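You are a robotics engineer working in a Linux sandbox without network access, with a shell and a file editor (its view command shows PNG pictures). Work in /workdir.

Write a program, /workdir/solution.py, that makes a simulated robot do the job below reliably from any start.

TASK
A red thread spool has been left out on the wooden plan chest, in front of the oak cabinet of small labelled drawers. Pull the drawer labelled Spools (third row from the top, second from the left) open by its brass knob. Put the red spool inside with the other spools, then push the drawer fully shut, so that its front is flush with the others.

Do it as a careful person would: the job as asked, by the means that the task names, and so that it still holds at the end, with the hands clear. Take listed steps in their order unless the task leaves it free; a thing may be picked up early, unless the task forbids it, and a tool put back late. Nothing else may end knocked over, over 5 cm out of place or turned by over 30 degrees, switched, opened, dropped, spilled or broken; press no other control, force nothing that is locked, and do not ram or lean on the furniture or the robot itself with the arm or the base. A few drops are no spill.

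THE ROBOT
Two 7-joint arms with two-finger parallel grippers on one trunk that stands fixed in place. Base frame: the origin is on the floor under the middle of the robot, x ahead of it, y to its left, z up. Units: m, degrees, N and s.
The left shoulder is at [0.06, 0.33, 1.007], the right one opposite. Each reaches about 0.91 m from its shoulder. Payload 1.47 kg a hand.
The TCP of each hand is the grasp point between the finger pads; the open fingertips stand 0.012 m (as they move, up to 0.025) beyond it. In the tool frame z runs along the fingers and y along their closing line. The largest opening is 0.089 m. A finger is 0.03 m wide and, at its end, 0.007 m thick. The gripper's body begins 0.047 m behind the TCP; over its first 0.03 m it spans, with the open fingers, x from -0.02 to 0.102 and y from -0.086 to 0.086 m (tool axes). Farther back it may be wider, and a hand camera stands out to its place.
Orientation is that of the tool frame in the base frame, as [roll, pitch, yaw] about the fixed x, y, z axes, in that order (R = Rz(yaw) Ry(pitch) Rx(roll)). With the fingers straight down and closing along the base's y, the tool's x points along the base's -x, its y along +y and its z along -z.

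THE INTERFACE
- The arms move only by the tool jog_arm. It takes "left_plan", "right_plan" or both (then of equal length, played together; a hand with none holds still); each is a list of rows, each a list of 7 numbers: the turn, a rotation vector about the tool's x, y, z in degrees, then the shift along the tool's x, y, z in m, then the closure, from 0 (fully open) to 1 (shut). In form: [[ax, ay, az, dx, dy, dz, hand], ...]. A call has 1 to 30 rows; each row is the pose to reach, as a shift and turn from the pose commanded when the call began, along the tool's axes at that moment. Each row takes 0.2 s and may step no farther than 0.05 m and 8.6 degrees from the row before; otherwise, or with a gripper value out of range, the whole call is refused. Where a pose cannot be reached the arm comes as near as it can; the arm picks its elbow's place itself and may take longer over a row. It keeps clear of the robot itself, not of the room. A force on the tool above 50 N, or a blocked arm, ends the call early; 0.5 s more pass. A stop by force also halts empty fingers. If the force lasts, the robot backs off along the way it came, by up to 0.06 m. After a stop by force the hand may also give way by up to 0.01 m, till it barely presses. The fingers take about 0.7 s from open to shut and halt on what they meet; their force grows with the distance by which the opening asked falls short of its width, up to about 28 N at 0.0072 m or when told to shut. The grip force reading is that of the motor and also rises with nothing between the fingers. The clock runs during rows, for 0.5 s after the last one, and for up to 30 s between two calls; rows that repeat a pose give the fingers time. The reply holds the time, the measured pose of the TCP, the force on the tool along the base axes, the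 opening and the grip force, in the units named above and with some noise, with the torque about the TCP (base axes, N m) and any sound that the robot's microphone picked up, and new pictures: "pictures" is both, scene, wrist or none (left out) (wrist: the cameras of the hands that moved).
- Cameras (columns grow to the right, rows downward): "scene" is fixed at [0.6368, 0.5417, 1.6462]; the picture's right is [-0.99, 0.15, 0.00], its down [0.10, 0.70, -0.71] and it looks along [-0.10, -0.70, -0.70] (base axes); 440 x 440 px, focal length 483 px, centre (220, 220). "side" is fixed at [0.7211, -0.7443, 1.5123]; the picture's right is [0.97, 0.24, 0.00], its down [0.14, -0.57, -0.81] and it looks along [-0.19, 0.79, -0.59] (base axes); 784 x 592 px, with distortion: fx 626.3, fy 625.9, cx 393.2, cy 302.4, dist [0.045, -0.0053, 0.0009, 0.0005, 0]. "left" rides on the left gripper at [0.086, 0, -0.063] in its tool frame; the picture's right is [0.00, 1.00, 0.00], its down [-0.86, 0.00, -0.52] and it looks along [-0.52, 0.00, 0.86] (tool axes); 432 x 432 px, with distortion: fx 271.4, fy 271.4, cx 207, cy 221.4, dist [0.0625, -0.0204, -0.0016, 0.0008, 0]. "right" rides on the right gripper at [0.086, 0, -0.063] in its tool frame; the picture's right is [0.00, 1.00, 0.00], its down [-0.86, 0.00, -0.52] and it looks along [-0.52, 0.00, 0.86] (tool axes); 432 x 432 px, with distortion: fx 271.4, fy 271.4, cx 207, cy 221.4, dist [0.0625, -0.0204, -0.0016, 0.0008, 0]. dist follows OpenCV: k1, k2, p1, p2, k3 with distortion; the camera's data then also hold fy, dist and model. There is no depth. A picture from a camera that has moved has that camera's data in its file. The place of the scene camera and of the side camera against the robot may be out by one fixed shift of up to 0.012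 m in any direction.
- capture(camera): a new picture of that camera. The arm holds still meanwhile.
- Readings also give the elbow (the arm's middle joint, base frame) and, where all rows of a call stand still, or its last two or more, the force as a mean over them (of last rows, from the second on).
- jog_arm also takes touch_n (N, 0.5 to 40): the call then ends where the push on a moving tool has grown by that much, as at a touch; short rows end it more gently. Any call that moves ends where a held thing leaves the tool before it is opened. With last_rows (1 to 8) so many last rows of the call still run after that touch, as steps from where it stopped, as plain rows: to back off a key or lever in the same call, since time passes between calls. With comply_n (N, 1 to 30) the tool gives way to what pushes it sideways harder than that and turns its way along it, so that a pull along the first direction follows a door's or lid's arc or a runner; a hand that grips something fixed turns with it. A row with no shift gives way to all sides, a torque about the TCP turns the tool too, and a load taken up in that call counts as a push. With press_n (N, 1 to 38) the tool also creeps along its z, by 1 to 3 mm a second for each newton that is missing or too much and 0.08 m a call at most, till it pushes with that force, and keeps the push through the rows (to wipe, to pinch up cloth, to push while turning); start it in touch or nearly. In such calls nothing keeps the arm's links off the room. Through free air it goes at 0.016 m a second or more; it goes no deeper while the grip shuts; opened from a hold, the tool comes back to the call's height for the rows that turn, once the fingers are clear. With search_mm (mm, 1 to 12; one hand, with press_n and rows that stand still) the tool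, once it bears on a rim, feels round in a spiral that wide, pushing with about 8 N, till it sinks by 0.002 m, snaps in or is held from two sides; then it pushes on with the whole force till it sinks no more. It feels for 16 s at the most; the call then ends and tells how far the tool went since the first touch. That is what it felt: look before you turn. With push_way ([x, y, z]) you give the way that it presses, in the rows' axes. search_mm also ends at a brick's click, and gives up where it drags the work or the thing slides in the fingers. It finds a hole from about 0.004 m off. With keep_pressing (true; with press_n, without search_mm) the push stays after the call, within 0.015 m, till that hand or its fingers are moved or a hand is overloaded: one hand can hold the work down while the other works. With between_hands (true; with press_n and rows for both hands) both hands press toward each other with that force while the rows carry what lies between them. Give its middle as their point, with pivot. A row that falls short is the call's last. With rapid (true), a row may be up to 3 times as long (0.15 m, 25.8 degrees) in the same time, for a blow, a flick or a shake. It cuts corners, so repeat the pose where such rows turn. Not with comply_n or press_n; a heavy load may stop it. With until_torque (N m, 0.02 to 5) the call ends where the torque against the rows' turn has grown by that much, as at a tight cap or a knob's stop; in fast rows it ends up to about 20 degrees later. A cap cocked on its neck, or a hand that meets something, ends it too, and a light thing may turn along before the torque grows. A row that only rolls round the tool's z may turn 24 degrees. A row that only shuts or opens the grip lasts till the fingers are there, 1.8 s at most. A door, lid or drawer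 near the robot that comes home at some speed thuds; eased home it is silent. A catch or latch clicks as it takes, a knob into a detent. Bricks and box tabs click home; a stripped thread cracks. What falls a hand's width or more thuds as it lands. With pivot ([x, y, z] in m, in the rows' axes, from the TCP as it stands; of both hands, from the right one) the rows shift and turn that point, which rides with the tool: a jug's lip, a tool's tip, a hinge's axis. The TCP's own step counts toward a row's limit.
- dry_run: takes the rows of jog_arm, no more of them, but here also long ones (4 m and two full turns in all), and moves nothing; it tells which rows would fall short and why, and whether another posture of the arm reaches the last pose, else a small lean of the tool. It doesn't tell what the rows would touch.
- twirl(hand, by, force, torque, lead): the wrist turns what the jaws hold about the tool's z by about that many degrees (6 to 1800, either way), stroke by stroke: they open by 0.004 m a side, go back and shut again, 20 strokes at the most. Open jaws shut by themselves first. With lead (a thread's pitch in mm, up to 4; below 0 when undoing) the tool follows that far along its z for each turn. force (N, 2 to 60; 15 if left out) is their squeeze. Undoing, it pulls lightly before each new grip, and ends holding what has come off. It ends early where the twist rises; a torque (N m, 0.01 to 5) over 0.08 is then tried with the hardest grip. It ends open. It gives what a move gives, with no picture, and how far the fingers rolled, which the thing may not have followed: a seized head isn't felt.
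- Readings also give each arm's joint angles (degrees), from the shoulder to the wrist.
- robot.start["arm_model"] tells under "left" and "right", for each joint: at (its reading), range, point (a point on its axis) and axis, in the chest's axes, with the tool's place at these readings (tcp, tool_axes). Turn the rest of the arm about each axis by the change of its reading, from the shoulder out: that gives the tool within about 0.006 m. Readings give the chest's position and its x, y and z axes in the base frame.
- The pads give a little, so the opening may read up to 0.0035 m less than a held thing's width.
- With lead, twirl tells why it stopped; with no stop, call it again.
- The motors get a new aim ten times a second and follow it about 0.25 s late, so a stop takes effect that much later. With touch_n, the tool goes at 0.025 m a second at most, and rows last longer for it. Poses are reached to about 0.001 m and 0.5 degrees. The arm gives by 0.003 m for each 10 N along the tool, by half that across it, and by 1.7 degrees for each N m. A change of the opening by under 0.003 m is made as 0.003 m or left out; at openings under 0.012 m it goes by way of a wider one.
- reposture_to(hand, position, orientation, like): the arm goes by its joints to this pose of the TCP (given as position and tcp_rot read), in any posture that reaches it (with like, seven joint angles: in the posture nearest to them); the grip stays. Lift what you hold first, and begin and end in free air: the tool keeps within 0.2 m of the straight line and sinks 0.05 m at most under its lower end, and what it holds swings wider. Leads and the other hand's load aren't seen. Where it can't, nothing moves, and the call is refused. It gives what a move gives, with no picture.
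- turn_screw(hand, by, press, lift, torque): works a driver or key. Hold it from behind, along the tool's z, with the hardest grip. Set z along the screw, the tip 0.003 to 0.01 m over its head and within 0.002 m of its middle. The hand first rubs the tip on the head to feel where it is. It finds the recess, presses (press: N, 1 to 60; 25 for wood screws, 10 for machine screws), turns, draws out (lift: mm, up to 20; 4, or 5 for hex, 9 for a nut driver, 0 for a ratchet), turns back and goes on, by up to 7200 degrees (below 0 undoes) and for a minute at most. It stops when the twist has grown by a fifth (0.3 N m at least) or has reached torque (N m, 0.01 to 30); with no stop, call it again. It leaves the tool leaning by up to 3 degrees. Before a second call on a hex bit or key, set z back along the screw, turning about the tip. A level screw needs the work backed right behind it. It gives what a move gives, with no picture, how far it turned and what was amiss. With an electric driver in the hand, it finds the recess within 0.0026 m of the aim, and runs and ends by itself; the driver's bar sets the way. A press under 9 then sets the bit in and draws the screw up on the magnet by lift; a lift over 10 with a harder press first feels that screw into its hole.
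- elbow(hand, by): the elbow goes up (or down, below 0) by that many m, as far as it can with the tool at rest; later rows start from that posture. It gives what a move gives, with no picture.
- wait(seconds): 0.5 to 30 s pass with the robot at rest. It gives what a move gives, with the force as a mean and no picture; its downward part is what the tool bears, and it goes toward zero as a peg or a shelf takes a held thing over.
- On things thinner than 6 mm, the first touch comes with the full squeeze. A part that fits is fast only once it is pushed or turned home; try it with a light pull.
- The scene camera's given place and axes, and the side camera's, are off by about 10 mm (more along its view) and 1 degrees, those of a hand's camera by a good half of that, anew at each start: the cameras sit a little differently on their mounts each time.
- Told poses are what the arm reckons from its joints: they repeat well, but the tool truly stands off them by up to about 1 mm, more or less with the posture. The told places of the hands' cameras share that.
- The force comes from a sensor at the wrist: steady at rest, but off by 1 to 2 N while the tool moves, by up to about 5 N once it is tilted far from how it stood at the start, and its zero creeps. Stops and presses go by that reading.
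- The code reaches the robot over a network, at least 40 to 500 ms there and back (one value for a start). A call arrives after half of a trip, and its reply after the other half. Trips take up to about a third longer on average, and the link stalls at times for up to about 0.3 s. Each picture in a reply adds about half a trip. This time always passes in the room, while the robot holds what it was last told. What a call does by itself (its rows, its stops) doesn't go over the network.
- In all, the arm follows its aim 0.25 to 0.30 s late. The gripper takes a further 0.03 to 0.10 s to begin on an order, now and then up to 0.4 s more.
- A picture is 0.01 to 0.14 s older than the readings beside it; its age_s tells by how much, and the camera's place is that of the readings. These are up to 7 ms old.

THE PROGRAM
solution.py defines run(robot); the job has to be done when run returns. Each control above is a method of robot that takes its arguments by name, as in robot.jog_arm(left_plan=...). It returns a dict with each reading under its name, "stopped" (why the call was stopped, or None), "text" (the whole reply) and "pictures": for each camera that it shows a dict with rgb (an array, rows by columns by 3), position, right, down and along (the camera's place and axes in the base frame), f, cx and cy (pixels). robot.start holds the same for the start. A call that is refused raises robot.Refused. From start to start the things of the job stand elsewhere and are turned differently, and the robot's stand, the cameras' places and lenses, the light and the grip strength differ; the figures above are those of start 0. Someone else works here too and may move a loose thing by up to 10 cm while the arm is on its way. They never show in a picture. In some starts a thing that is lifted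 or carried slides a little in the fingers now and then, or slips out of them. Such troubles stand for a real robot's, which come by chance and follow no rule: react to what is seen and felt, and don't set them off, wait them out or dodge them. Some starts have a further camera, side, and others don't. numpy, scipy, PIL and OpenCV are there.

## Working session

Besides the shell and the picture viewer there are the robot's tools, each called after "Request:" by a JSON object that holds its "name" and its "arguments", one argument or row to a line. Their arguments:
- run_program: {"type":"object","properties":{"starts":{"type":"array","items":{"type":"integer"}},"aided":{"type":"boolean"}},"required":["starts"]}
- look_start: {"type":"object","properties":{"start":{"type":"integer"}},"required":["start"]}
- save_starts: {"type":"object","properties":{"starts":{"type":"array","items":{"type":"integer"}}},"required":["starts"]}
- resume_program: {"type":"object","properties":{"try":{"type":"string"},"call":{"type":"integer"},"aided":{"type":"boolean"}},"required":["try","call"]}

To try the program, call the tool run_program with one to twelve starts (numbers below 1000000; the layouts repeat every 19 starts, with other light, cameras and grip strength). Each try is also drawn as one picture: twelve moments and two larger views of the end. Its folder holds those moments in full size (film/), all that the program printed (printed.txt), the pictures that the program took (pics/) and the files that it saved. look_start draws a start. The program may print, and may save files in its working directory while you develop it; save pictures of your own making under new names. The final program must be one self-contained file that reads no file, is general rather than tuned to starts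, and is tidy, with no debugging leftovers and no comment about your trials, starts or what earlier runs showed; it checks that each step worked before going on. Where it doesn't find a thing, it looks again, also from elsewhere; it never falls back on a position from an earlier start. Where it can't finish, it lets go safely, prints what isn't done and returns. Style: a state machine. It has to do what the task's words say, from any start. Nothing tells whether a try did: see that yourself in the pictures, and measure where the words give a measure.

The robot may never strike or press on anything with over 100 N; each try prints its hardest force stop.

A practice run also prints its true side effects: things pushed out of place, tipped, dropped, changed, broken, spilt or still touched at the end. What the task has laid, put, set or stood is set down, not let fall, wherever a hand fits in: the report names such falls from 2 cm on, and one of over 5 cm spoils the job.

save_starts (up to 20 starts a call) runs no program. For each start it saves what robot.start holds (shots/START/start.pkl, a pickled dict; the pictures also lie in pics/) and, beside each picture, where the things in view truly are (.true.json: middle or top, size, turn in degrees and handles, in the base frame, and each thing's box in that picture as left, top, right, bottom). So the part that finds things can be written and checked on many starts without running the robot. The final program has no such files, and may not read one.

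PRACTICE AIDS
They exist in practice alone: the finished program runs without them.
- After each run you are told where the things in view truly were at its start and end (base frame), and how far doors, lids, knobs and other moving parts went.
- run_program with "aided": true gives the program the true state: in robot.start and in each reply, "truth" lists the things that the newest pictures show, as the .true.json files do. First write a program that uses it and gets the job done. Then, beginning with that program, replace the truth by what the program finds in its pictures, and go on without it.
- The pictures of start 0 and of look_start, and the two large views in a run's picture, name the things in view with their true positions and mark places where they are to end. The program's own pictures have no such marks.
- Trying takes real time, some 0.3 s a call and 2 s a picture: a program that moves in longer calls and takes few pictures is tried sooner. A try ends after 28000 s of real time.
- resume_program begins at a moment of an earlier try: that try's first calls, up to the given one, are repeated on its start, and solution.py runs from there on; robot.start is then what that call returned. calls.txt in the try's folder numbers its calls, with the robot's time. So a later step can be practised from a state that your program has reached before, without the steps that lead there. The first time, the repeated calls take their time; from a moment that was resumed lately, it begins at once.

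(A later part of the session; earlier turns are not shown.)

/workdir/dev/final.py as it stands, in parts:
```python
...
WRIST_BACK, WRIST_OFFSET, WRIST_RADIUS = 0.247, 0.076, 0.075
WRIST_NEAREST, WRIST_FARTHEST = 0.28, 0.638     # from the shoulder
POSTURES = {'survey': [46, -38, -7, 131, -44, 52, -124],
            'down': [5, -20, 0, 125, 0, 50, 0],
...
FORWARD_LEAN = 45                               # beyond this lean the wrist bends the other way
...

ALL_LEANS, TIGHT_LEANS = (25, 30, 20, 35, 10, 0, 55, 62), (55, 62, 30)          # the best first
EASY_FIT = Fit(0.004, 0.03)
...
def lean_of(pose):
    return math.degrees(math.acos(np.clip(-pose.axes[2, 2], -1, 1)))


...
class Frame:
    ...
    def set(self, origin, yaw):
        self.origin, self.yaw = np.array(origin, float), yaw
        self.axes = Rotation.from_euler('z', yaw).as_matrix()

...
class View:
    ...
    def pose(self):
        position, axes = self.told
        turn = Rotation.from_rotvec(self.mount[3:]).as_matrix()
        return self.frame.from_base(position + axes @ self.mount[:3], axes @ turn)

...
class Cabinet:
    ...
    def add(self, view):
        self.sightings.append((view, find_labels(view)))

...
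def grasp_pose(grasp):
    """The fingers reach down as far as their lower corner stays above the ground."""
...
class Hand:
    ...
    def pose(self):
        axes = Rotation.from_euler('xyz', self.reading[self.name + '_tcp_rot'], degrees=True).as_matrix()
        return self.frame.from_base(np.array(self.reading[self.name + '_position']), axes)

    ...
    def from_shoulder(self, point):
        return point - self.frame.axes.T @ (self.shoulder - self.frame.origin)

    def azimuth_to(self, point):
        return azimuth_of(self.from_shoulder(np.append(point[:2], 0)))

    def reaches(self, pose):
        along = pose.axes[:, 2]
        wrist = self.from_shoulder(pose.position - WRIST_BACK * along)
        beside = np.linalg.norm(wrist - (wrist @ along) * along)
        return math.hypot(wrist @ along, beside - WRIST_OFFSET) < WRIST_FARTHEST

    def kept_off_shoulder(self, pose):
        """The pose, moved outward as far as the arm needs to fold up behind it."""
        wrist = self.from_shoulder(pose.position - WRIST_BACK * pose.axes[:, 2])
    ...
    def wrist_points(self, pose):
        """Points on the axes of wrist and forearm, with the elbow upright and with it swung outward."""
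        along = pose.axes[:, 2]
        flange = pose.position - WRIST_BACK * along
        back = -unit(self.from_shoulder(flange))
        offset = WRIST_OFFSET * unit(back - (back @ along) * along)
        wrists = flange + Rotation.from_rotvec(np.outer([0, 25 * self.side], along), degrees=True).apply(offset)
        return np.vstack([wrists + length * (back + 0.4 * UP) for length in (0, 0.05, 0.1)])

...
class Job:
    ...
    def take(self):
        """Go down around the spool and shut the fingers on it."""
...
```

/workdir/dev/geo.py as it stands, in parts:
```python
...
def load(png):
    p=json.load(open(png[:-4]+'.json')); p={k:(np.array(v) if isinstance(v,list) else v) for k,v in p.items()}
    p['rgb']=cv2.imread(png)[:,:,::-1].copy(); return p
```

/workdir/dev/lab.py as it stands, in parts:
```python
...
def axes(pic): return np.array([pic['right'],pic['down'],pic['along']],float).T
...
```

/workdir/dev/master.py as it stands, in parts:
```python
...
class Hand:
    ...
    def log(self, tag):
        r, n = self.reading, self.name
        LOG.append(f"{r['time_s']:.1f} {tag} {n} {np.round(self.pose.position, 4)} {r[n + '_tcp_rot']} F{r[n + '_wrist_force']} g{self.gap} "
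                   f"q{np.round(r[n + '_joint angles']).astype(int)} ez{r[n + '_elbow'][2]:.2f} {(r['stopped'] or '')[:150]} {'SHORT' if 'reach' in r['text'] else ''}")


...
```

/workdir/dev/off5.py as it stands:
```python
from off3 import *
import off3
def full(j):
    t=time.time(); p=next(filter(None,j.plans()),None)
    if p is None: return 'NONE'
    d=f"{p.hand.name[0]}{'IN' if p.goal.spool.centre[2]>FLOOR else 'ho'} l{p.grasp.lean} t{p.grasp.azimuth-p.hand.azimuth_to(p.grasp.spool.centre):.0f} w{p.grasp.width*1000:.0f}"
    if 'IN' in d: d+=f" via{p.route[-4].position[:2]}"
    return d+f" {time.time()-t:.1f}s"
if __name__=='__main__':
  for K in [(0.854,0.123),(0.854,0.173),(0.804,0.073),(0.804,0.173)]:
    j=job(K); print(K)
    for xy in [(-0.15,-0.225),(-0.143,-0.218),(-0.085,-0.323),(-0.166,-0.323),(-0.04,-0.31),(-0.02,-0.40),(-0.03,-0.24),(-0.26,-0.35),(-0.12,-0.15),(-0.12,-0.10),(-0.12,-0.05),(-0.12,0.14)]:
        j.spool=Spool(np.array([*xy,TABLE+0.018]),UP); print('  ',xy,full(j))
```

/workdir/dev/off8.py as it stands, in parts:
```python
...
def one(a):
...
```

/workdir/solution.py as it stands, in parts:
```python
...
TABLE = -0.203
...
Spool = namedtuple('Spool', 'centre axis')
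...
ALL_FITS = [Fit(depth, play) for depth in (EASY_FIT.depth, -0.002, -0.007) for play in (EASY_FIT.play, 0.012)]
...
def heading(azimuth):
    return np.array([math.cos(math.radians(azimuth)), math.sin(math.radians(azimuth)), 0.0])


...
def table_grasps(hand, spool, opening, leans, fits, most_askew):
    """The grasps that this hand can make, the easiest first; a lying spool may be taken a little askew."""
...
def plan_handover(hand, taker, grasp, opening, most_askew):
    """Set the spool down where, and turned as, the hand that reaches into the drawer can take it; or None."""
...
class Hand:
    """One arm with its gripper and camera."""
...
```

View /workdir/runs/015_start405/film.png

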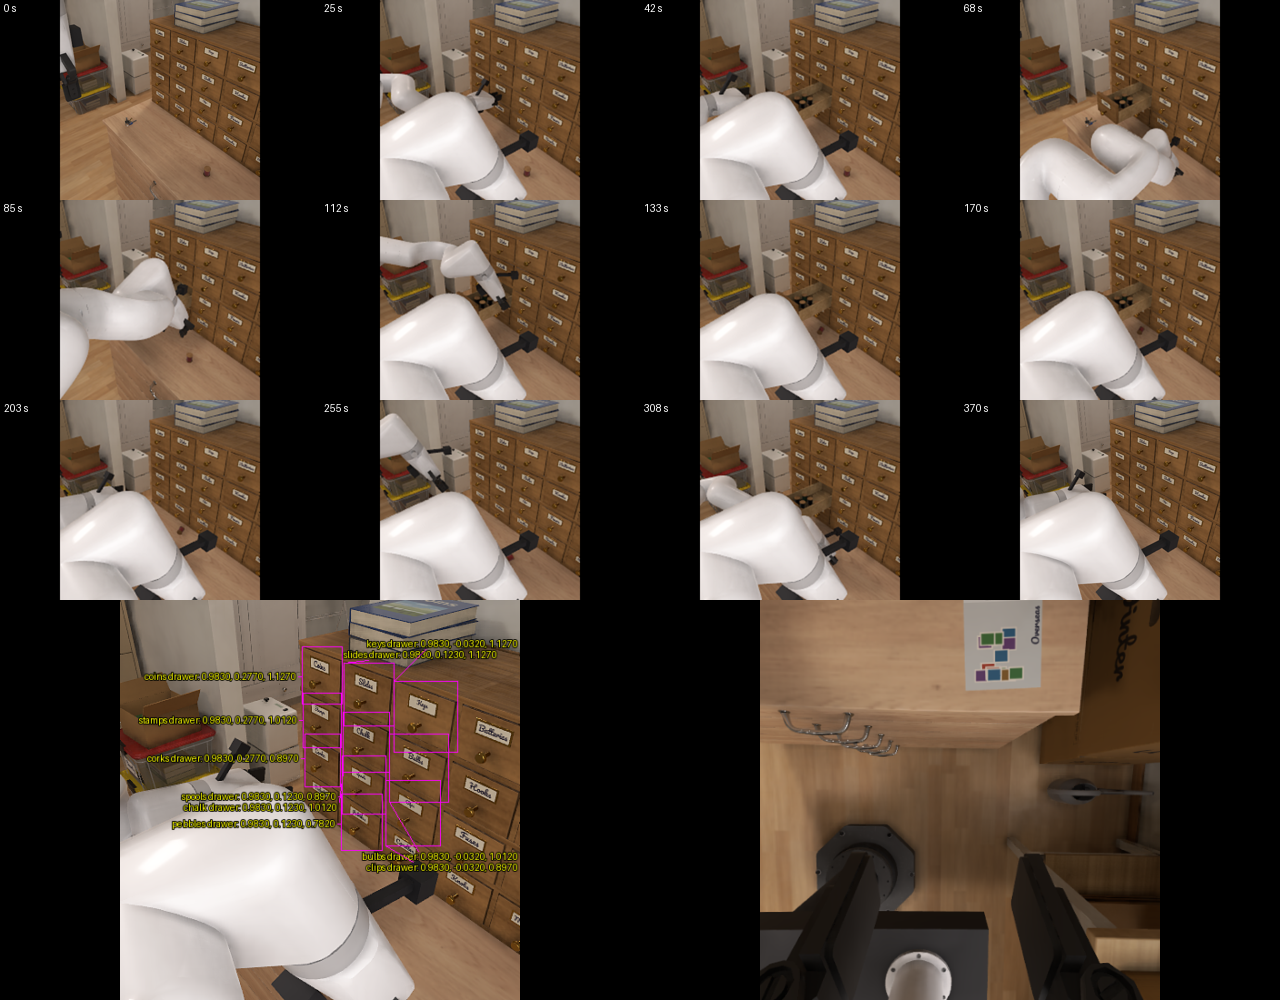

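```bash
cd /workdir; cat > dev/reach.py <<'E'
import glob,re,math,numpy as np
from scipy.spatial.transform import Rotation
rows=[]
for f in glob.glob('runs/01[1-5]_*/log.txt'):
    L=open(f).read().split('\n')
    c=[l for l in L if l.startswith('# cab')]
    if not c: continue
    o=np.array([float(x) for x in re.findall(r'-?\d+\.\d*',c[0])][:3])
    for l in L[L.index(c[0]):]:
        m=re.match(r'([\d.]+) jog (\w+) \[([^\]]*)\] \[([^\]]*)\].* q\[([^\]]*)\]',l)
        if not m: continue
        p=np.array(m[3].split(),float)+o; R=Rotation.from_euler('xyz',np.array(m[4].split(','),float),degrees=True).as_matrix(); q=np.array(m[5].split(),float)
        s=np.array([0.06,0.33 if m[2]=='left' else -0.33,1.007]); a=R[:,2]; w=p-0.247*a-s; b=np.linalg.norm(w-(w@a)*a)
        rows.append((math.degrees(math.acos(-a[2])),q[3],q[5],math.hypot(w@a,b-0.076),math.hypot(w@a,b),math.hypot(w@a,b+0.076),'SHORT' in l,f[5:17],m[1],m[2],q[4]))
for name,sel in (('q6>0',lambda r:r[2]>0),('q6<0',lambda r:r[2]<0)):
    print(name)
    for r in sorted([r for r in rows if sel(r) and (r[1]<50 or r[6])],key=lambda r:r[1])[:28]: print('  lean %.0f q4 %.0f q6 %.0f  - %.3f 0 %.3f + %.3f'%r[:6],*r[6:])
E
python3 dev/reach.py
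```

```text
q6>0
  lean 19 q4 21 q6 91  - 0.648 0 0.723 + 0.798 True 013_start313 85.9 right -33.0
  lean 19 q4 21 q6 92  - 0.648 0 0.723 + 0.798 True 013_start313 86.8 right -33.0
  lean 19 q4 22 q6 109  - 0.649 0 0.716 + 0.784 True 013_start313 98.0 right -24.0
  lean 19 q4 26 q6 89  - 0.648 0 0.723 + 0.798 True 013_start313 94.5 right -25.0
  lean 19 q4 27 q6 88  - 0.648 0 0.723 + 0.798 False 013_start313 90.3 right -29.0
  lean 19 q4 28 q6 87  - 0.648 0 0.723 + 0.798 False 013_start313 91.9 right -29.0
  lean 19 q4 28 q6 105  - 0.648 0 0.715 + 0.783 True 013_start313 99.3 right -11.0
  lean 30 q4 42 q6 75  - 0.638 0 0.714 + 0.790 False 011_start308 253.9 left -36.0
  lean 30 q4 42 q6 50  - 0.638 0 0.709 + 0.781 False 014_start305 144.5 left -38.0
  lean 30 q4 43 q6 48  - 0.637 0 0.707 + 0.779 False 014_start305 141.1 left -39.0
  lean 30 q4 44 q6 71  - 0.637 0 0.713 + 0.788 False 015_start405 321.3 left -21.0
  lean 30 q4 44 q6 71  - 0.637 0 0.713 + 0.789 False 015_start405 332.6 left -22.0
  lean 30 q4 44 q6 73  - 0.636 0 0.712 + 0.788 False 011_start308 258.6 left -36.0
  lean 30 q4 44 q6 49  - 0.635 0 0.706 + 0.778 False 014_start305 146.2 left -39.0
  lean 25 q4 45 q6 41  - 0.636 0 0.704 + 0.773 False 014_start320 247.2 right -27.0
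  lean 30 q4 45 q6 70  - 0.637 0 0.713 + 0.789 False 015_start400 143.3 left -4.0
  lean 30 q4 45 q6 70  - 0.637 0 0.713 + 0.789 False 015_start400 144.7 left -4.0
  lean 30 q4 45 q6 40  - 0.633 0 0.697 + 0.763 False 011_start300 400.3 right -54.0
  lean 30 q4 45 q6 73  - 0.636 0 0.712 + 0.788 False 011_start308 256.7 left -36.0
  lean 30 q4 46 q6 69  - 0.636 0 0.712 + 0.787 False 015_start400 157.6 left -4.0
  lean 19 q4 46 q6 87  - 0.634 0 0.707 + 0.780 False 013_start313 96.0 right -25.0
  lean 30 q4 46 q6 72  - 0.634 0 0.710 + 0.786 False 014_start329 259.3 left -32.0
  lean 30 q4 46 q6 70  - 0.636 0 0.711 + 0.787 False 012_start310 338.4 left -9.0
  lean 30 q4 46 q6 69  - 0.635 0 0.711 + 0.787 False 012_start310 351.7 left -9.0
  lean 30 q4 46 q6 36  - 0.634 0 0.698 + 0.764 False 011_start300 427.4 right -39.0
  lean 25 q4 47 q6 41  - 0.634 0 0.702 + 0.772 False 014_start320 250.4 right -27.0
  lean 30 q4 47 q6 71  - 0.633 0 0.709 + 0.784 False 014_start329 271.1 left -31.0
  lean 30 q4 47 q6 37  - 0.632 0 0.697 + 0.764 False 011_start300 430.4 right -38.0
q6<0
  lean 55 q4 27 q6 -46  - 0.550 0 0.598 + 0.652 True 014_start318 191.6 left 88.0
  lean 55 q4 27 q6 -46  - 0.550 0 0.598 + 0.652 True 014_start318 192.4 left 88.0
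  lean 55 q4 28 q6 -37  - 0.565 0 0.606 + 0.652 True 014_start329 170.8 right -91.0
  lean 55 q4 29 q6 -46  - 0.550 0 0.598 + 0.652 True 014_start318 169.0 left 87.0
  lean 55 q4 29 q6 -46  - 0.550 0 0.598 + 0.652 True 014_start318 169.8 left 87.0
  lean 62 q4 32 q6 -37  - 0.569 0 0.608 + 0.653 True 015_start405 151.5 right -83.0
  lean 55 q4 33 q6 -37  - 0.564 0 0.605 + 0.652 True 014_start329 169.5 right -91.0
  lean 62 q4 37 q6 -34  - 0.571 0 0.609 + 0.653 True 015_start405 152.7 right -86.0
  lean 62 q4 42 q6 -43  - 0.554 0 0.598 + 0.649 False 014_start319 125.8 right -78.0
  lean 62 q4 46 q6 -39  - 0.561 0 0.601 + 0.648 False 015_start405 147.2 right -76.0
  lean 55 q4 47 q6 -47  - 0.539 0 0.590 + 0.645 False 012_start303 243.3 left 81.0
  lean 62 q4 47 q6 -39  - 0.561 0 0.601 + 0.647 False 015_start405 149.5 right -74.0
  lean 72 q4 177 q6 -90  - 0.109 0 0.147 + 0.207 True 011_start304 84.0 right 43.0
  lean 72 q4 177 q6 -90  - 0.109 0 0.147 + 0.207 True 011_start304 84.8 right 43.0
  lean 72 q4 177 q6 -90  - 0.109 0 0.147 + 0.207 True 011_start304 85.6 right 43.0
  lean 72 q4 177 q6 -90  - 0.109 0 0.147 + 0.207 True 011_start304 86.4 right 43.0
  lean 72 q4 177 q6 -90  - 0.109 0 0.147 + 0.207 True 011_start304 87.2 right 43.0
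  lean 72 q4 177 q6 -90  - 0.109 0 0.147 + 0.207 True 011_start304 88.0 right 43.0
  lean 72 q4 177 q6 -90  - 0.109 0 0.147 + 0.207 True 011_start304 88.8 right 43.0
  lean 72 q4 177 q6 -90  - 0.109 0 0.147 + 0.207 True 011_start304 89.7 right 43.0
  lean 72 q4 177 q6 -90  - 0.109 0 0.147 + 0.207 True 011_start304 90.5 right 43.0
  lean 72 q4 177 q6 -90  - 0.109 0 0.147 + 0.207 True 011_start304 91.3 right 43.0
  lean 72 q4 177 q6 -90  - 0.109 0 0.147 + 0.207 True 011_start304 92.1 right 43.0
  lean 72 q4 177 q6 -90  - 0.109 0 0.147 + 0.207 True 011_start304 92.9 right 43.0
  lean 72 q4 177 q6 -90  - 0.109 0 0.147 + 0.207 True 011_start304 93.7 right 43.0
  lean 72 q4 177 q6 -90  - 0.109 0 0.147 + 0.207 True 011_start304 94.5 right 43.0
  lean 72 q4 177 q6 -90  - 0.109 0 0.147 + 0.207 True 011_start304 95.3 right 43.0
  lean 72 q4 177 q6 -90  - 0.109 0 0.147 + 0.207 True 011_start304 96.1 right 43.0
```

```bash
cd /workdir; cat > dev/reach2.py <<'E'
import glob,re,math,pickle,numpy as np
from scipy.spatial.transform import Rotation
st=pickle.load(open(sorted(glob.glob('shots/*/start.pkl'))[0],'rb'))
def fk(name,q):
    m=st['arm_model'][name]; P=np.array(m['point'],float); A=np.array(m['axis'],float); t=np.array(m['tcp'],float)
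    P=np.vstack([P,t])
    for i in range(7):
        R=Rotation.from_rotvec(A[i]*math.radians(q[i]-m['at'][i]))
        P[i+1:]=P[i]+R.apply(P[i+1:]-P[i]); 
        if i<6: A[i+1:]=R.apply(A[i+1:])
    return P+np.array(st['chest position']),A
rows=[]
for f in glob.glob('runs/01[1-5]_*/log.txt'):
    L=open(f).read().split('\n')
    c=[l for l in L if l.startswith('# cab')]
    if not c: continue
    o=np.array([float(x) for x in re.findall(r'-?\d+\.\d*',c[0])][:3])
    for l in L[L.index(c[0]):]:
        m=re.match(r'([\d.]+) jog (\w+) \[([^\]]*)\] \[([^\]]*)\].* q\[([^\]]*)\]',l)
        if not m: continue
        pl=np.array(m[3].split(),float); p=pl+o; R=Rotation.from_euler('xyz',np.array(m[4].split(','),float),degrees=True).as_matrix(); q=np.array(m[5].split(),float)
        a=R[:,2]; lean=math.degrees(math.acos(-a[2]))
        if not 50<lean<70 or pl[2]>-0.165: continue
        s=np.array([0.06,0.33 if m[2]=='left' else -0.33,1.007]); back=s-p; tow=back-(back@a)*a; n=np.linalg.norm(tow); tow/=n
        P,A=fk(m[2],q)
        # wrist = meeting of axes 5 and 6
        w=P[5]+A[5]*((P[4]-P[5])@A[5]); off=w-p; off-=(off@a)*a
        rows.append((f[5:17],m[2],round(lean),round(math.degrees(math.atan2(a[1],a[0])-math.atan2(-back[1],-back[0]))),int(q[4]),int(q[5]),round(np.linalg.norm(off),3),round(math.degrees(math.atan2(np.cross(tow,off)@a,tow@off))),off.round(3),(-0.076*tow).round(3)))
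seen=set()
for r in rows:
    if r[:4] not in seen: seen.add(r[:4]); print(*r)
E
python3 dev/reach2.py | head -50
```

```text
014_start319 right 62 28 -78 -43 0.072 -139 [ 0.05  -0.045 -0.026] [ 0.068 -0.027  0.019]
014_start328 right 62 5 -22 -46 0.079 -70 [-0.011 -0.06  -0.05 ] [ 0.04  -0.023  0.06 ]
014_start328 right 62 0 -8 -59 0.078 -42 [-0.014 -0.055 -0.054] [0.035 0.007 0.067]
014_start318 left 62 20 47 1 0.075 -38 [-0.022  0.036 -0.061] [-0.004 -0.068  0.033]
013_start318 right 62 -31 71 -48 0.07 130 [ 0.002  0.059 -0.038] [0.035 0.066 0.014]
013_start318 right 62 -33 67 -53 0.074 120 [-0.007  0.054 -0.05 ] [0.033 0.067 0.012]
013_start318 right 62 0 4 -58 0.074 19 [-0.038  0.012 -0.062] [0.034 0.012 0.067]
012_start303 left 62 19 42 -51 0.075 -101 [-0.039 -0.035 -0.054] [-0.004 -0.071  0.027]
012_start303 left 62 15 34 -50 0.075 -85 [-0.031 -0.035 -0.059] [ 0.019 -0.064  0.036]
012_start303 left 62 14 38 -42 0.078 -84 [-0.032 -0.039 -0.06 ] [ 0.022 -0.062  0.039]
012_start303 left 55 30 81 -47 0.078 -141 [ 0.011 -0.076 -0.014] [ 0.037 -0.061  0.027]
012_start303 left 55 31 73 -51 0.073 -127 [-0.003 -0.067 -0.03 ] [ 0.035 -0.063  0.024]
012_start303 left 62 26 -4 -13 0.074 7 [-0.008  0.072 -0.014] [ 0.012 -0.072  0.022]
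012_start303 left 62 0 -18 -50 0.079 70 [ 0.029  0.07  -0.023] [ 0.03  -0.019  0.067]
011_start302 right 62 -24 -1 -31 0.074 -1 [-0.007 -0.072 -0.013] [0.008 0.074 0.015]
011_start302 right 62 -25 9 -33 0.078 13 [-0.017 -0.071 -0.026] [0.009 0.075 0.011]
011_start302 right 62 -16 -3 -34 0.073 -9 [-0.012 -0.068 -0.023] [0.017 0.066 0.033]
011_start302 right 62 -15 -7 -28 0.081 -12 [-0.014 -0.075 -0.027] [0.02  0.063 0.038]
014_start302 right 62 -21 -4 -36 0.079 -3 [-0.004 -0.077 -0.015] [0.006 0.074 0.018]
014_start302 right 62 -24 2 -33 0.076 1 [-0.01  -0.074 -0.013] [0.01  0.074 0.012]
014_start302 right 62 -17 -8 -33 0.073 -12 [-0.011 -0.069 -0.019] [0.018 0.066 0.033]
014_start302 right 62 -14 -11 -29 0.077 -18 [-0.009 -0.074 -0.019] [0.019 0.063 0.038]
014_start302 right 62 -11 30 -35 0.079 60 [-0.037  0.016 -0.068] [0.021 0.057 0.046]
014_start302 right 62 -12 27 -43 0.077 66 [-0.036  0.017 -0.066] [0.019 0.06  0.042]
014_start302 right 62 0 3 -51 0.071 8 [-0.034 -0.006 -0.062] [0.032 0.016 0.067]
014_start329 right 55 20 -91 -37 0.075 -150 [ 0.047 -0.057  0.012] [ 0.055 -0.032  0.041]
014_start329 right 55 19 -91 -37 0.081 -155 [ 0.053 -0.059  0.018] [ 0.055 -0.032  0.041]
014_start329 right 55 16 -53 -8 0.079 -53 [-0.032 -0.035 -0.064] [ 0.054 -0.028  0.046]
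014_start329 right 55 17 -50 -18 0.075 -60 [-0.027 -0.037 -0.059] [ 0.054 -0.031  0.044]
014_start329 right 55 -26 41 -20 0.077 50 [-0.045 -0.011 -0.061] [0.028 0.065 0.029]
013_start302 right 55 0 -26 -35 0.074 -46 [-0.019 -0.058 -0.042] [0.043 0.008 0.062]
013_start302 right 62 -26 3 -28 0.074 2 [-0.012 -0.071 -0.015] [0.011 0.074 0.013]
013_start302 right 62 -16 -7 -34 0.075 -10 [-0.012 -0.071 -0.022] [0.017 0.066 0.033]
013_start302 right 62 -15 -9 -29 0.078 -16 [-0.011 -0.074 -0.022] [0.02  0.063 0.038]
013_start302 right 62 26 -34 -29 0.076 -41 [-0.052  0.006 -0.055] [ 0.061 -0.042  0.016]
013_start302 right 62 19 -48 -46 0.077 -119 [ 0.031 -0.059 -0.038] [ 0.059 -0.036  0.031]
013_start302 right 62 22 -63 -39 0.07 -117 [ 0.026 -0.052 -0.04 ] [ 0.061 -0.036  0.026]
013_start302 right 62 17 -48 -40 0.081 -105 [ 0.02  -0.061 -0.049] [ 0.057 -0.035  0.035]
013_start302 right 55 16 -71 -29 0.078 -101 [ 0.026 -0.065 -0.034] [ 0.059 -0.017  0.045]
013_start302 right 55 13 -60 -30 0.076 -95 [ 0.022 -0.064 -0.033] [ 0.056 -0.014  0.05 ]
013_start302 right 62 23 -66 -39 0.077 -118 [ 0.029 -0.056 -0.043] [ 0.061 -0.037  0.025]
013_start302 right 62 25 -48 -57 0.075 -106 [ 0.008 -0.048 -0.058] [ 0.061 -0.042  0.016]
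015_start405 right 55 -3 33 -10 0.075 33 [-0.049  0.013 -0.055] [0.035 0.027 0.062]
015_start405 right 55 -26 64 -30 0.071 88 [-0.033  0.035 -0.053] [0.027 0.065 0.029]
011_start300 left 55 0 -35 -47 0.077 88 [ 0.013  0.076 -0.002] [ 0.043 -0.009  0.062]
011_start309 right 55 0 30 -48 0.081 72 [-0.024  0.075 -0.021] [0.043 0.005 0.062]
011_start308 right 55 -8 42 -17 0.077 50 [-0.043  0.031 -0.056] [0.037 0.033 0.057]
011_start308 right 55 0 15 -38 0.078 28 [-0.049  0.021 -0.057] [0.041 0.015 0.062]
013_start319 left 55 5 -20 -48 0.075 43 [ 0.004  0.068 -0.03 ] [ 0.03  -0.037  0.059]
013_start319 left 55 0 -30 -41 0.074 63 [ 0.019  0.066 -0.027] [ 0.037 -0.023  0.062]
```

```bash
cd /workdir; cp dev/final.py dev/final_015.py; python3 - <<'E'
s=open('dev/final.py').read()
def rep(a,b):
    global s
    assert s.count(a)==1,(a,s.count(a))
    s=s.replace(a,b)
rep("""    def reaches(self, pose):
        along = pose.axes[:, 2]
        wrist = self.from_shoulder(pose.position - WRIST_BACK * along)
        beside = np.linalg.norm(wrist - (wrist @ along) * along)
        return math.hypot(wrist @ along, beside - WRIST_OFFSET) < WRIST_FARTHEST
""","""    def reaches(self, pose):
        \"\"\"The wrist joint lies beside the tool's axis: on the shoulder's side, unless it bends the other way.\"\"\"
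        along = pose.axes[:, 2]
        flange = self.from_shoulder(pose.position - WRIST_BACK * along)
        beside = np.linalg.norm(flange - (flange @ along) * along)
        offset = -WRIST_OFFSET if lean_of(pose) < FORWARD_LEAN else WRIST_OFFSET
        return math.hypot(flange @ along, beside + offset) < WRIST_FARTHEST
""")
rep("""        \"\"\"Points on the axes of wrist and forearm, with the elbow upright and with it swung outward.\"\"\"
""","""        \"\"\"Points on the axes of wrist and forearm, for the places that the elbow may take.\"\"\"
""")
rep("""        wrists = flange + Rotation.from_rotvec(np.outer([0, 25 * self.side], along), degrees=True).apply(offset)
""","""        rolls = [0, 25 * self.side] if lean_of(pose) < FORWARD_LEAN else [-120, -60, 0, 60, 120]
        wrists = flange + Rotation.from_rotvec(np.outer(rolls, along), degrees=True).apply(offset)
""")
open('dev/final.py','w').write(s)
E
cp dev/final.py solution.py; awk 'length>120' solution.py
time PYTHONPATH=$PYTHONPATH:dev python3 dev/off8.py 1 60; time PYTHONPATH=$PYTHONPATH:dev python3 dev/off8.py 2 120 | tail -2
```

```text
['I', 'I', 'rI', 'rI', 'rI', 'rI', 'rI', 'rI', 'rI', 'rI', 'rI', 'rI', 'rI', 'rI', 'rI', 'rI', 'I', 'I', 'I', 'I']
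Counter({'rI': 22, 'rrI': 10, 'SlrI': 9, 'SlI': 7, 'I': 5, 'SrrI': 3, 'lrI': 2, 'S-': 1, 'SrI': 1})
[(((0.854, 0.173), -0.042, -0.12, 112), 'S-')]
Counter({'rI': 44, 'rrI': 23, 'SlI': 14, 'I': 13, 'SlrI': 10, 'SrI': 10, 'S-': 2, 'SrrI': 2, 'lrI': 1, 'lI': 1})
[(((0.854, 0.123), -0.03, -0.128, 147), 'S-'), (((0.854, 0.173), -0.024, -0.198, 86), 'S-')]
real	1m19.579s
user	2m15.307s
sys	0m9.889s

real	2m16.863s
user	4m4.268s
sys	0m19.007s
```

```bash
cd /workdir; cat > dev/off9.py <<'E'
from off8 import *
import solution
A=[((0.854,0.173),-0.042,-0.12,112),((0.854,0.123),-0.03,-0.128,147),((0.854,0.173),-0.024,-0.198,86)]
def mk(lim):
    def reaches(self,pose):
        along = pose.axes[:, 2]
        flange = self.from_shoulder(pose.position - WRIST_BACK * along)
        beside = np.linalg.norm(flange - (flange @ along) * along)
        if lean_of(pose) < FORWARD_LEAN: return math.hypot(flange @ along, beside - WRIST_OFFSET) < WRIST_FARTHEST
        return math.hypot(flange @ along, beside + WRIST_OFFSET) < lim
    return reaches
for lim in (0.644,0.65,0.66,0.68,0.8):
    Hand.reaches=mk(lim); print(lim,[one(a)[1] for a in A])
Hand.reaches=mk(0.638)
for K,x,y,ang in A:
    j=job(K); sp=Spool(np.array([x,y,TABLE+0.014]),heading(ang))
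    for h in (j.left,j.right):
        for leans in ((35,30,25,20,10),(55,),(62,),(70,)):
            G=table_grasps(h,sp,0,leans,ALL_FITS,24)
            print(K,x,y,ang,h.name,leans,[(g.lean,round(g.azimuth),g.width,tuple(g.fit),plan_handover(h,j.left,g,0,90) is not None) for g in G[:3]])
E
PYTHONPATH=$PYTHONPATH:dev python3 dev/off9.py
```

```text
0.644 ['S-', 'S-', 'rrI']
0.65 ['SlrI', 'SlI', 'rrI']
0.66 ['rrI', 'SlI', 'rrI']
0.68 ['rrI', 'SlI', 'rrI']
0.8 ['rrI', 'SlI', 'rrI']
(0.854, 0.173) -0.042 -0.12 112 left (35, 30, 25, 20, 10) [(35, 10, 0.036, (-0.007, 0.03), True), (35, 10, 0.036, (-0.007, 0.012), True), (35, 10, 0.036, (-0.002, 0.03), True)]
(0.854, 0.173) -0.042 -0.12 112 left (55,) []
(0.854, 0.173) -0.042 -0.12 112 left (62,) []
(0.854, 0.173) -0.042 -0.12 112 left (70,) []
(0.854, 0.173) -0.042 -0.12 112 right (35, 30, 25, 20, 10) []
(0.854, 0.173) -0.042 -0.12 112 right (55,) []
(0.854, 0.173) -0.042 -0.12 112 right (62,) []
(0.854, 0.173) -0.042 -0.12 112 right (70,) []
(0.854, 0.123) -0.03 -0.128 147 left (35, 30, 25, 20, 10) []
(0.854, 0.123) -0.03 -0.128 147 left (55,) []
(0.854, 0.123) -0.03 -0.128 147 left (62,) []
(0.854, 0.123) -0.03 -0.128 147 left (70,) []
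(0.854, 0.123) -0.03 -0.128 147 right (35, 30, 25, 20, 10) []
(0.854, 0.123) -0.03 -0.128 147 right (55,) []
(0.854, 0.123) -0.03 -0.128 147 right (62,) []
(0.854, 0.123) -0.03 -0.128 147 right (70,) []
(0.854, 0.173) -0.024 -0.198 86 left (35, 30, 25, 20, 10) []
(0.854, 0.173) -0.024 -0.198 86 left (55,) []
(0.854, 0.173) -0.024 -0.198 86 left (62,) []
(0.854, 0.173) -0.024 -0.198 86 left (70,) []
(0.854, 0.173) -0.024 -0.198 86 right (35, 30, 25, 20, 10) []
(0.854, 0.173) -0.024 -0.198 86 right (55,) []
(0.854, 0.173) -0.024 -0.198 86 right (62,) []
(0.854, 0.173) -0.024 -0.198 86 right (70,) []
```

```bash
cd /workdir; python3 - <<'E'
s=open('dev/final.py').read()
def rep(a,b):
    global s
    assert s.count(a)==1,(a,s.count(a))
    s=s.replace(a,b)
rep("""        offset = -WRIST_OFFSET if lean_of(pose) < FORWARD_LEAN else WRIST_OFFSET
        return math.hypot(flange @ along, beside + offset) < WRIST_FARTHEST
""","""        if lean_of(pose) < FORWARD_LEAN:
            return math.hypot(flange @ along, beside - WRIST_OFFSET) < WRIST_FAR
        return math.hypot(flange @ along, beside + WRIST_OFFSET) < WRIST_FARTHEST
""")
rep("""WRIST_NEAREST, WRIST_FARTHEST = 0.28, 0.638     # from the shoulder
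""","""WRIST_NEAREST, WRIST_FAR, WRIST_FARTHEST = 0.28, 0.638, 0.65    # from the shoulder
""")
rep("(55, 62, 30)          # the best first","(55, 62, 30, 35)      # the best first")
open('dev/final.py','w').write(s)
E
cp dev/final.py solution.py; awk 'length>120' solution.py
time PYTHONPATH=$PYTHONPATH:dev python3 dev/off8.py 2 120 | tail -2;  PYTHONPATH=$PYTHONPATH:dev python3 dev/off8.py 3 100 | tail -2
```

```text
Counter({'rI': 44, 'rrI': 26, 'SlI': 14, 'I': 13, 'SlrI': 10, 'SrI': 10, 'SrrI': 2, 'lI': 1})
[]
Counter({'rI': 38, 'rrI': 20, 'SlI': 15, 'SrI': 11, 'I': 7, 'SlrI': 5, 'S-': 3, 'lI': 1})
[(((0.804, 0.073), -0.02, -0.116, 103), 'S-'), (((0.804, 0.173), -0.018, -0.289, 174), 'S-'), (((0.854, 0.123), -0.018, -0.037, 92), 'S-')]
real	2m25.715s
user	4m18.252s
sys	0m19.902s
```

```bash
cd /workdir; cat > dev/off10.py <<'E'
from off8 import *
A=[((0.804, 0.073), -0.02, -0.116, 103),((0.804, 0.173), -0.018, -0.289, 174),((0.854, 0.123), -0.018, -0.037, 92)]
print([one(a)[1] for a in A])
if len(sys.argv)>1:
  for K,x,y,ang in A:
    j=job(K); sp=Spool(np.array([x,y,TABLE+0.014]),heading(ang))
    for h in (j.left,j.right):
        for leans in ((35,30,25,20,10),(50,55),(62,),(70,)):
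            G=table_grasps(h,sp,0,leans,ALL_FITS,24)
            if G: print(K,x,y,ang,h.name,leans,[(g.lean,round(g.azimuth),g.width,tuple(g.fit),plan_handover(h,j.left,g,0,90) is not None) for g in G[:3]])
E
cp dev/final_015.py solution.py; PYTHONPATH=$PYTHONPATH:dev python3 dev/off10.py; cp dev/final.py solution.py; PYTHONPATH=$PYTHONPATH:dev python3 dev/off10.py v
```

```text
['SlrI', 'lI', 'S-']
['S-', 'S-', 'S-']
```

```bash
cd /workdir; cat > dev/off11.py <<'E'
from off8 import *
A=[((0.804, 0.073), -0.02, -0.116, 103),((0.804, 0.173), -0.018, -0.289, 174),((0.854, 0.123), -0.018, -0.037, 92)]
true=Hand.reaches
def val(self,pose):
    along = pose.axes[:, 2]; flange = self.from_shoulder(pose.position - WRIST_BACK * along); beside = np.linalg.norm(flange - (flange @ along) * along)
    return round(math.hypot(flange @ along, beside + WRIST_OFFSET),3), round(math.hypot(flange @ along, beside - WRIST_OFFSET),3)
Hand.reaches=lambda s,p: True
for K,x,y,ang in A:
    j=job(K); sp=Spool(np.array([x,y,TABLE+0.014]),heading(ang))
    for h in (j.left,j.right):
        for leans in ((35,30),(55,),(62,),(70,)):
            G=table_grasps(h,sp,0,leans,ALL_FITS,24)
            if G: print(K,x,y,ang,h.name,round(h.azimuth_to(sp.centre)),[(g.lean,round(g.azimuth),g.width,g.fit.depth,val(h,grasp_pose(g))) for g in G[:3]])
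E
PYTHONPATH=$PYTHONPATH:dev python3 dev/off11.py
```

```text
(0.804, 0.073) -0.02 -0.116 103 left -27 [(55, -11, 0.036, -0.002, (0.672, 0.591)), (55, -11, 0.036, -0.007, (0.668, 0.586)), (55, -11, 0.036, -0.007, (0.668, 0.586))]
(0.804, 0.073) -0.02 -0.116 103 left -27 [(62, -11, 0.036, -0.007, (0.65, 0.583)), (62, -11, 0.036, -0.007, (0.65, 0.583))]
(0.804, 0.173) -0.018 -0.289 174 left -31 [(55, -18, 0.028, -0.002, (0.703, 0.625)), (55, -18, 0.028, -0.007, (0.698, 0.62)), (55, -30, 0.028, -0.007, (0.686, 0.618))]
(0.804, 0.173) -0.018 -0.289 174 left -31 [(62, -18, 0.028, -0.007, (0.678, 0.617)), (62, -30, 0.028, -0.007, (0.662, 0.618)), (62, -18, 0.028, -0.007, (0.678, 0.617))]
(0.854, 0.123) -0.018 -0.037 92 right 28 [(55, 14, 0.036, -0.007, (0.729, 0.649)), (55, 14, 0.036, -0.007, (0.729, 0.649)), (55, 26, 0.036, -0.007, (0.715, 0.647))]
(0.854, 0.123) -0.018 -0.037 92 right 28 [(62, 26, 0.036, -0.007, (0.692, 0.646)), (62, 26, 0.036, -0.007, (0.692, 0.646)), (62, 14, 0.036, -0.007, (0.709, 0.646))]
```

```bash
cd /workdir; cp dev/final.py solution.py; cp dev/final.py dev/final_016.py; python3 -m pyflakes solution.py 2>&1 | head; grep -n "open(\|truth\|import os\|pickle" solution.py; md5sum solution.py
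```

```text
python3.13: No module named pyflakes
74234a9446e410aba906bb9443bf3357  solution.py
```

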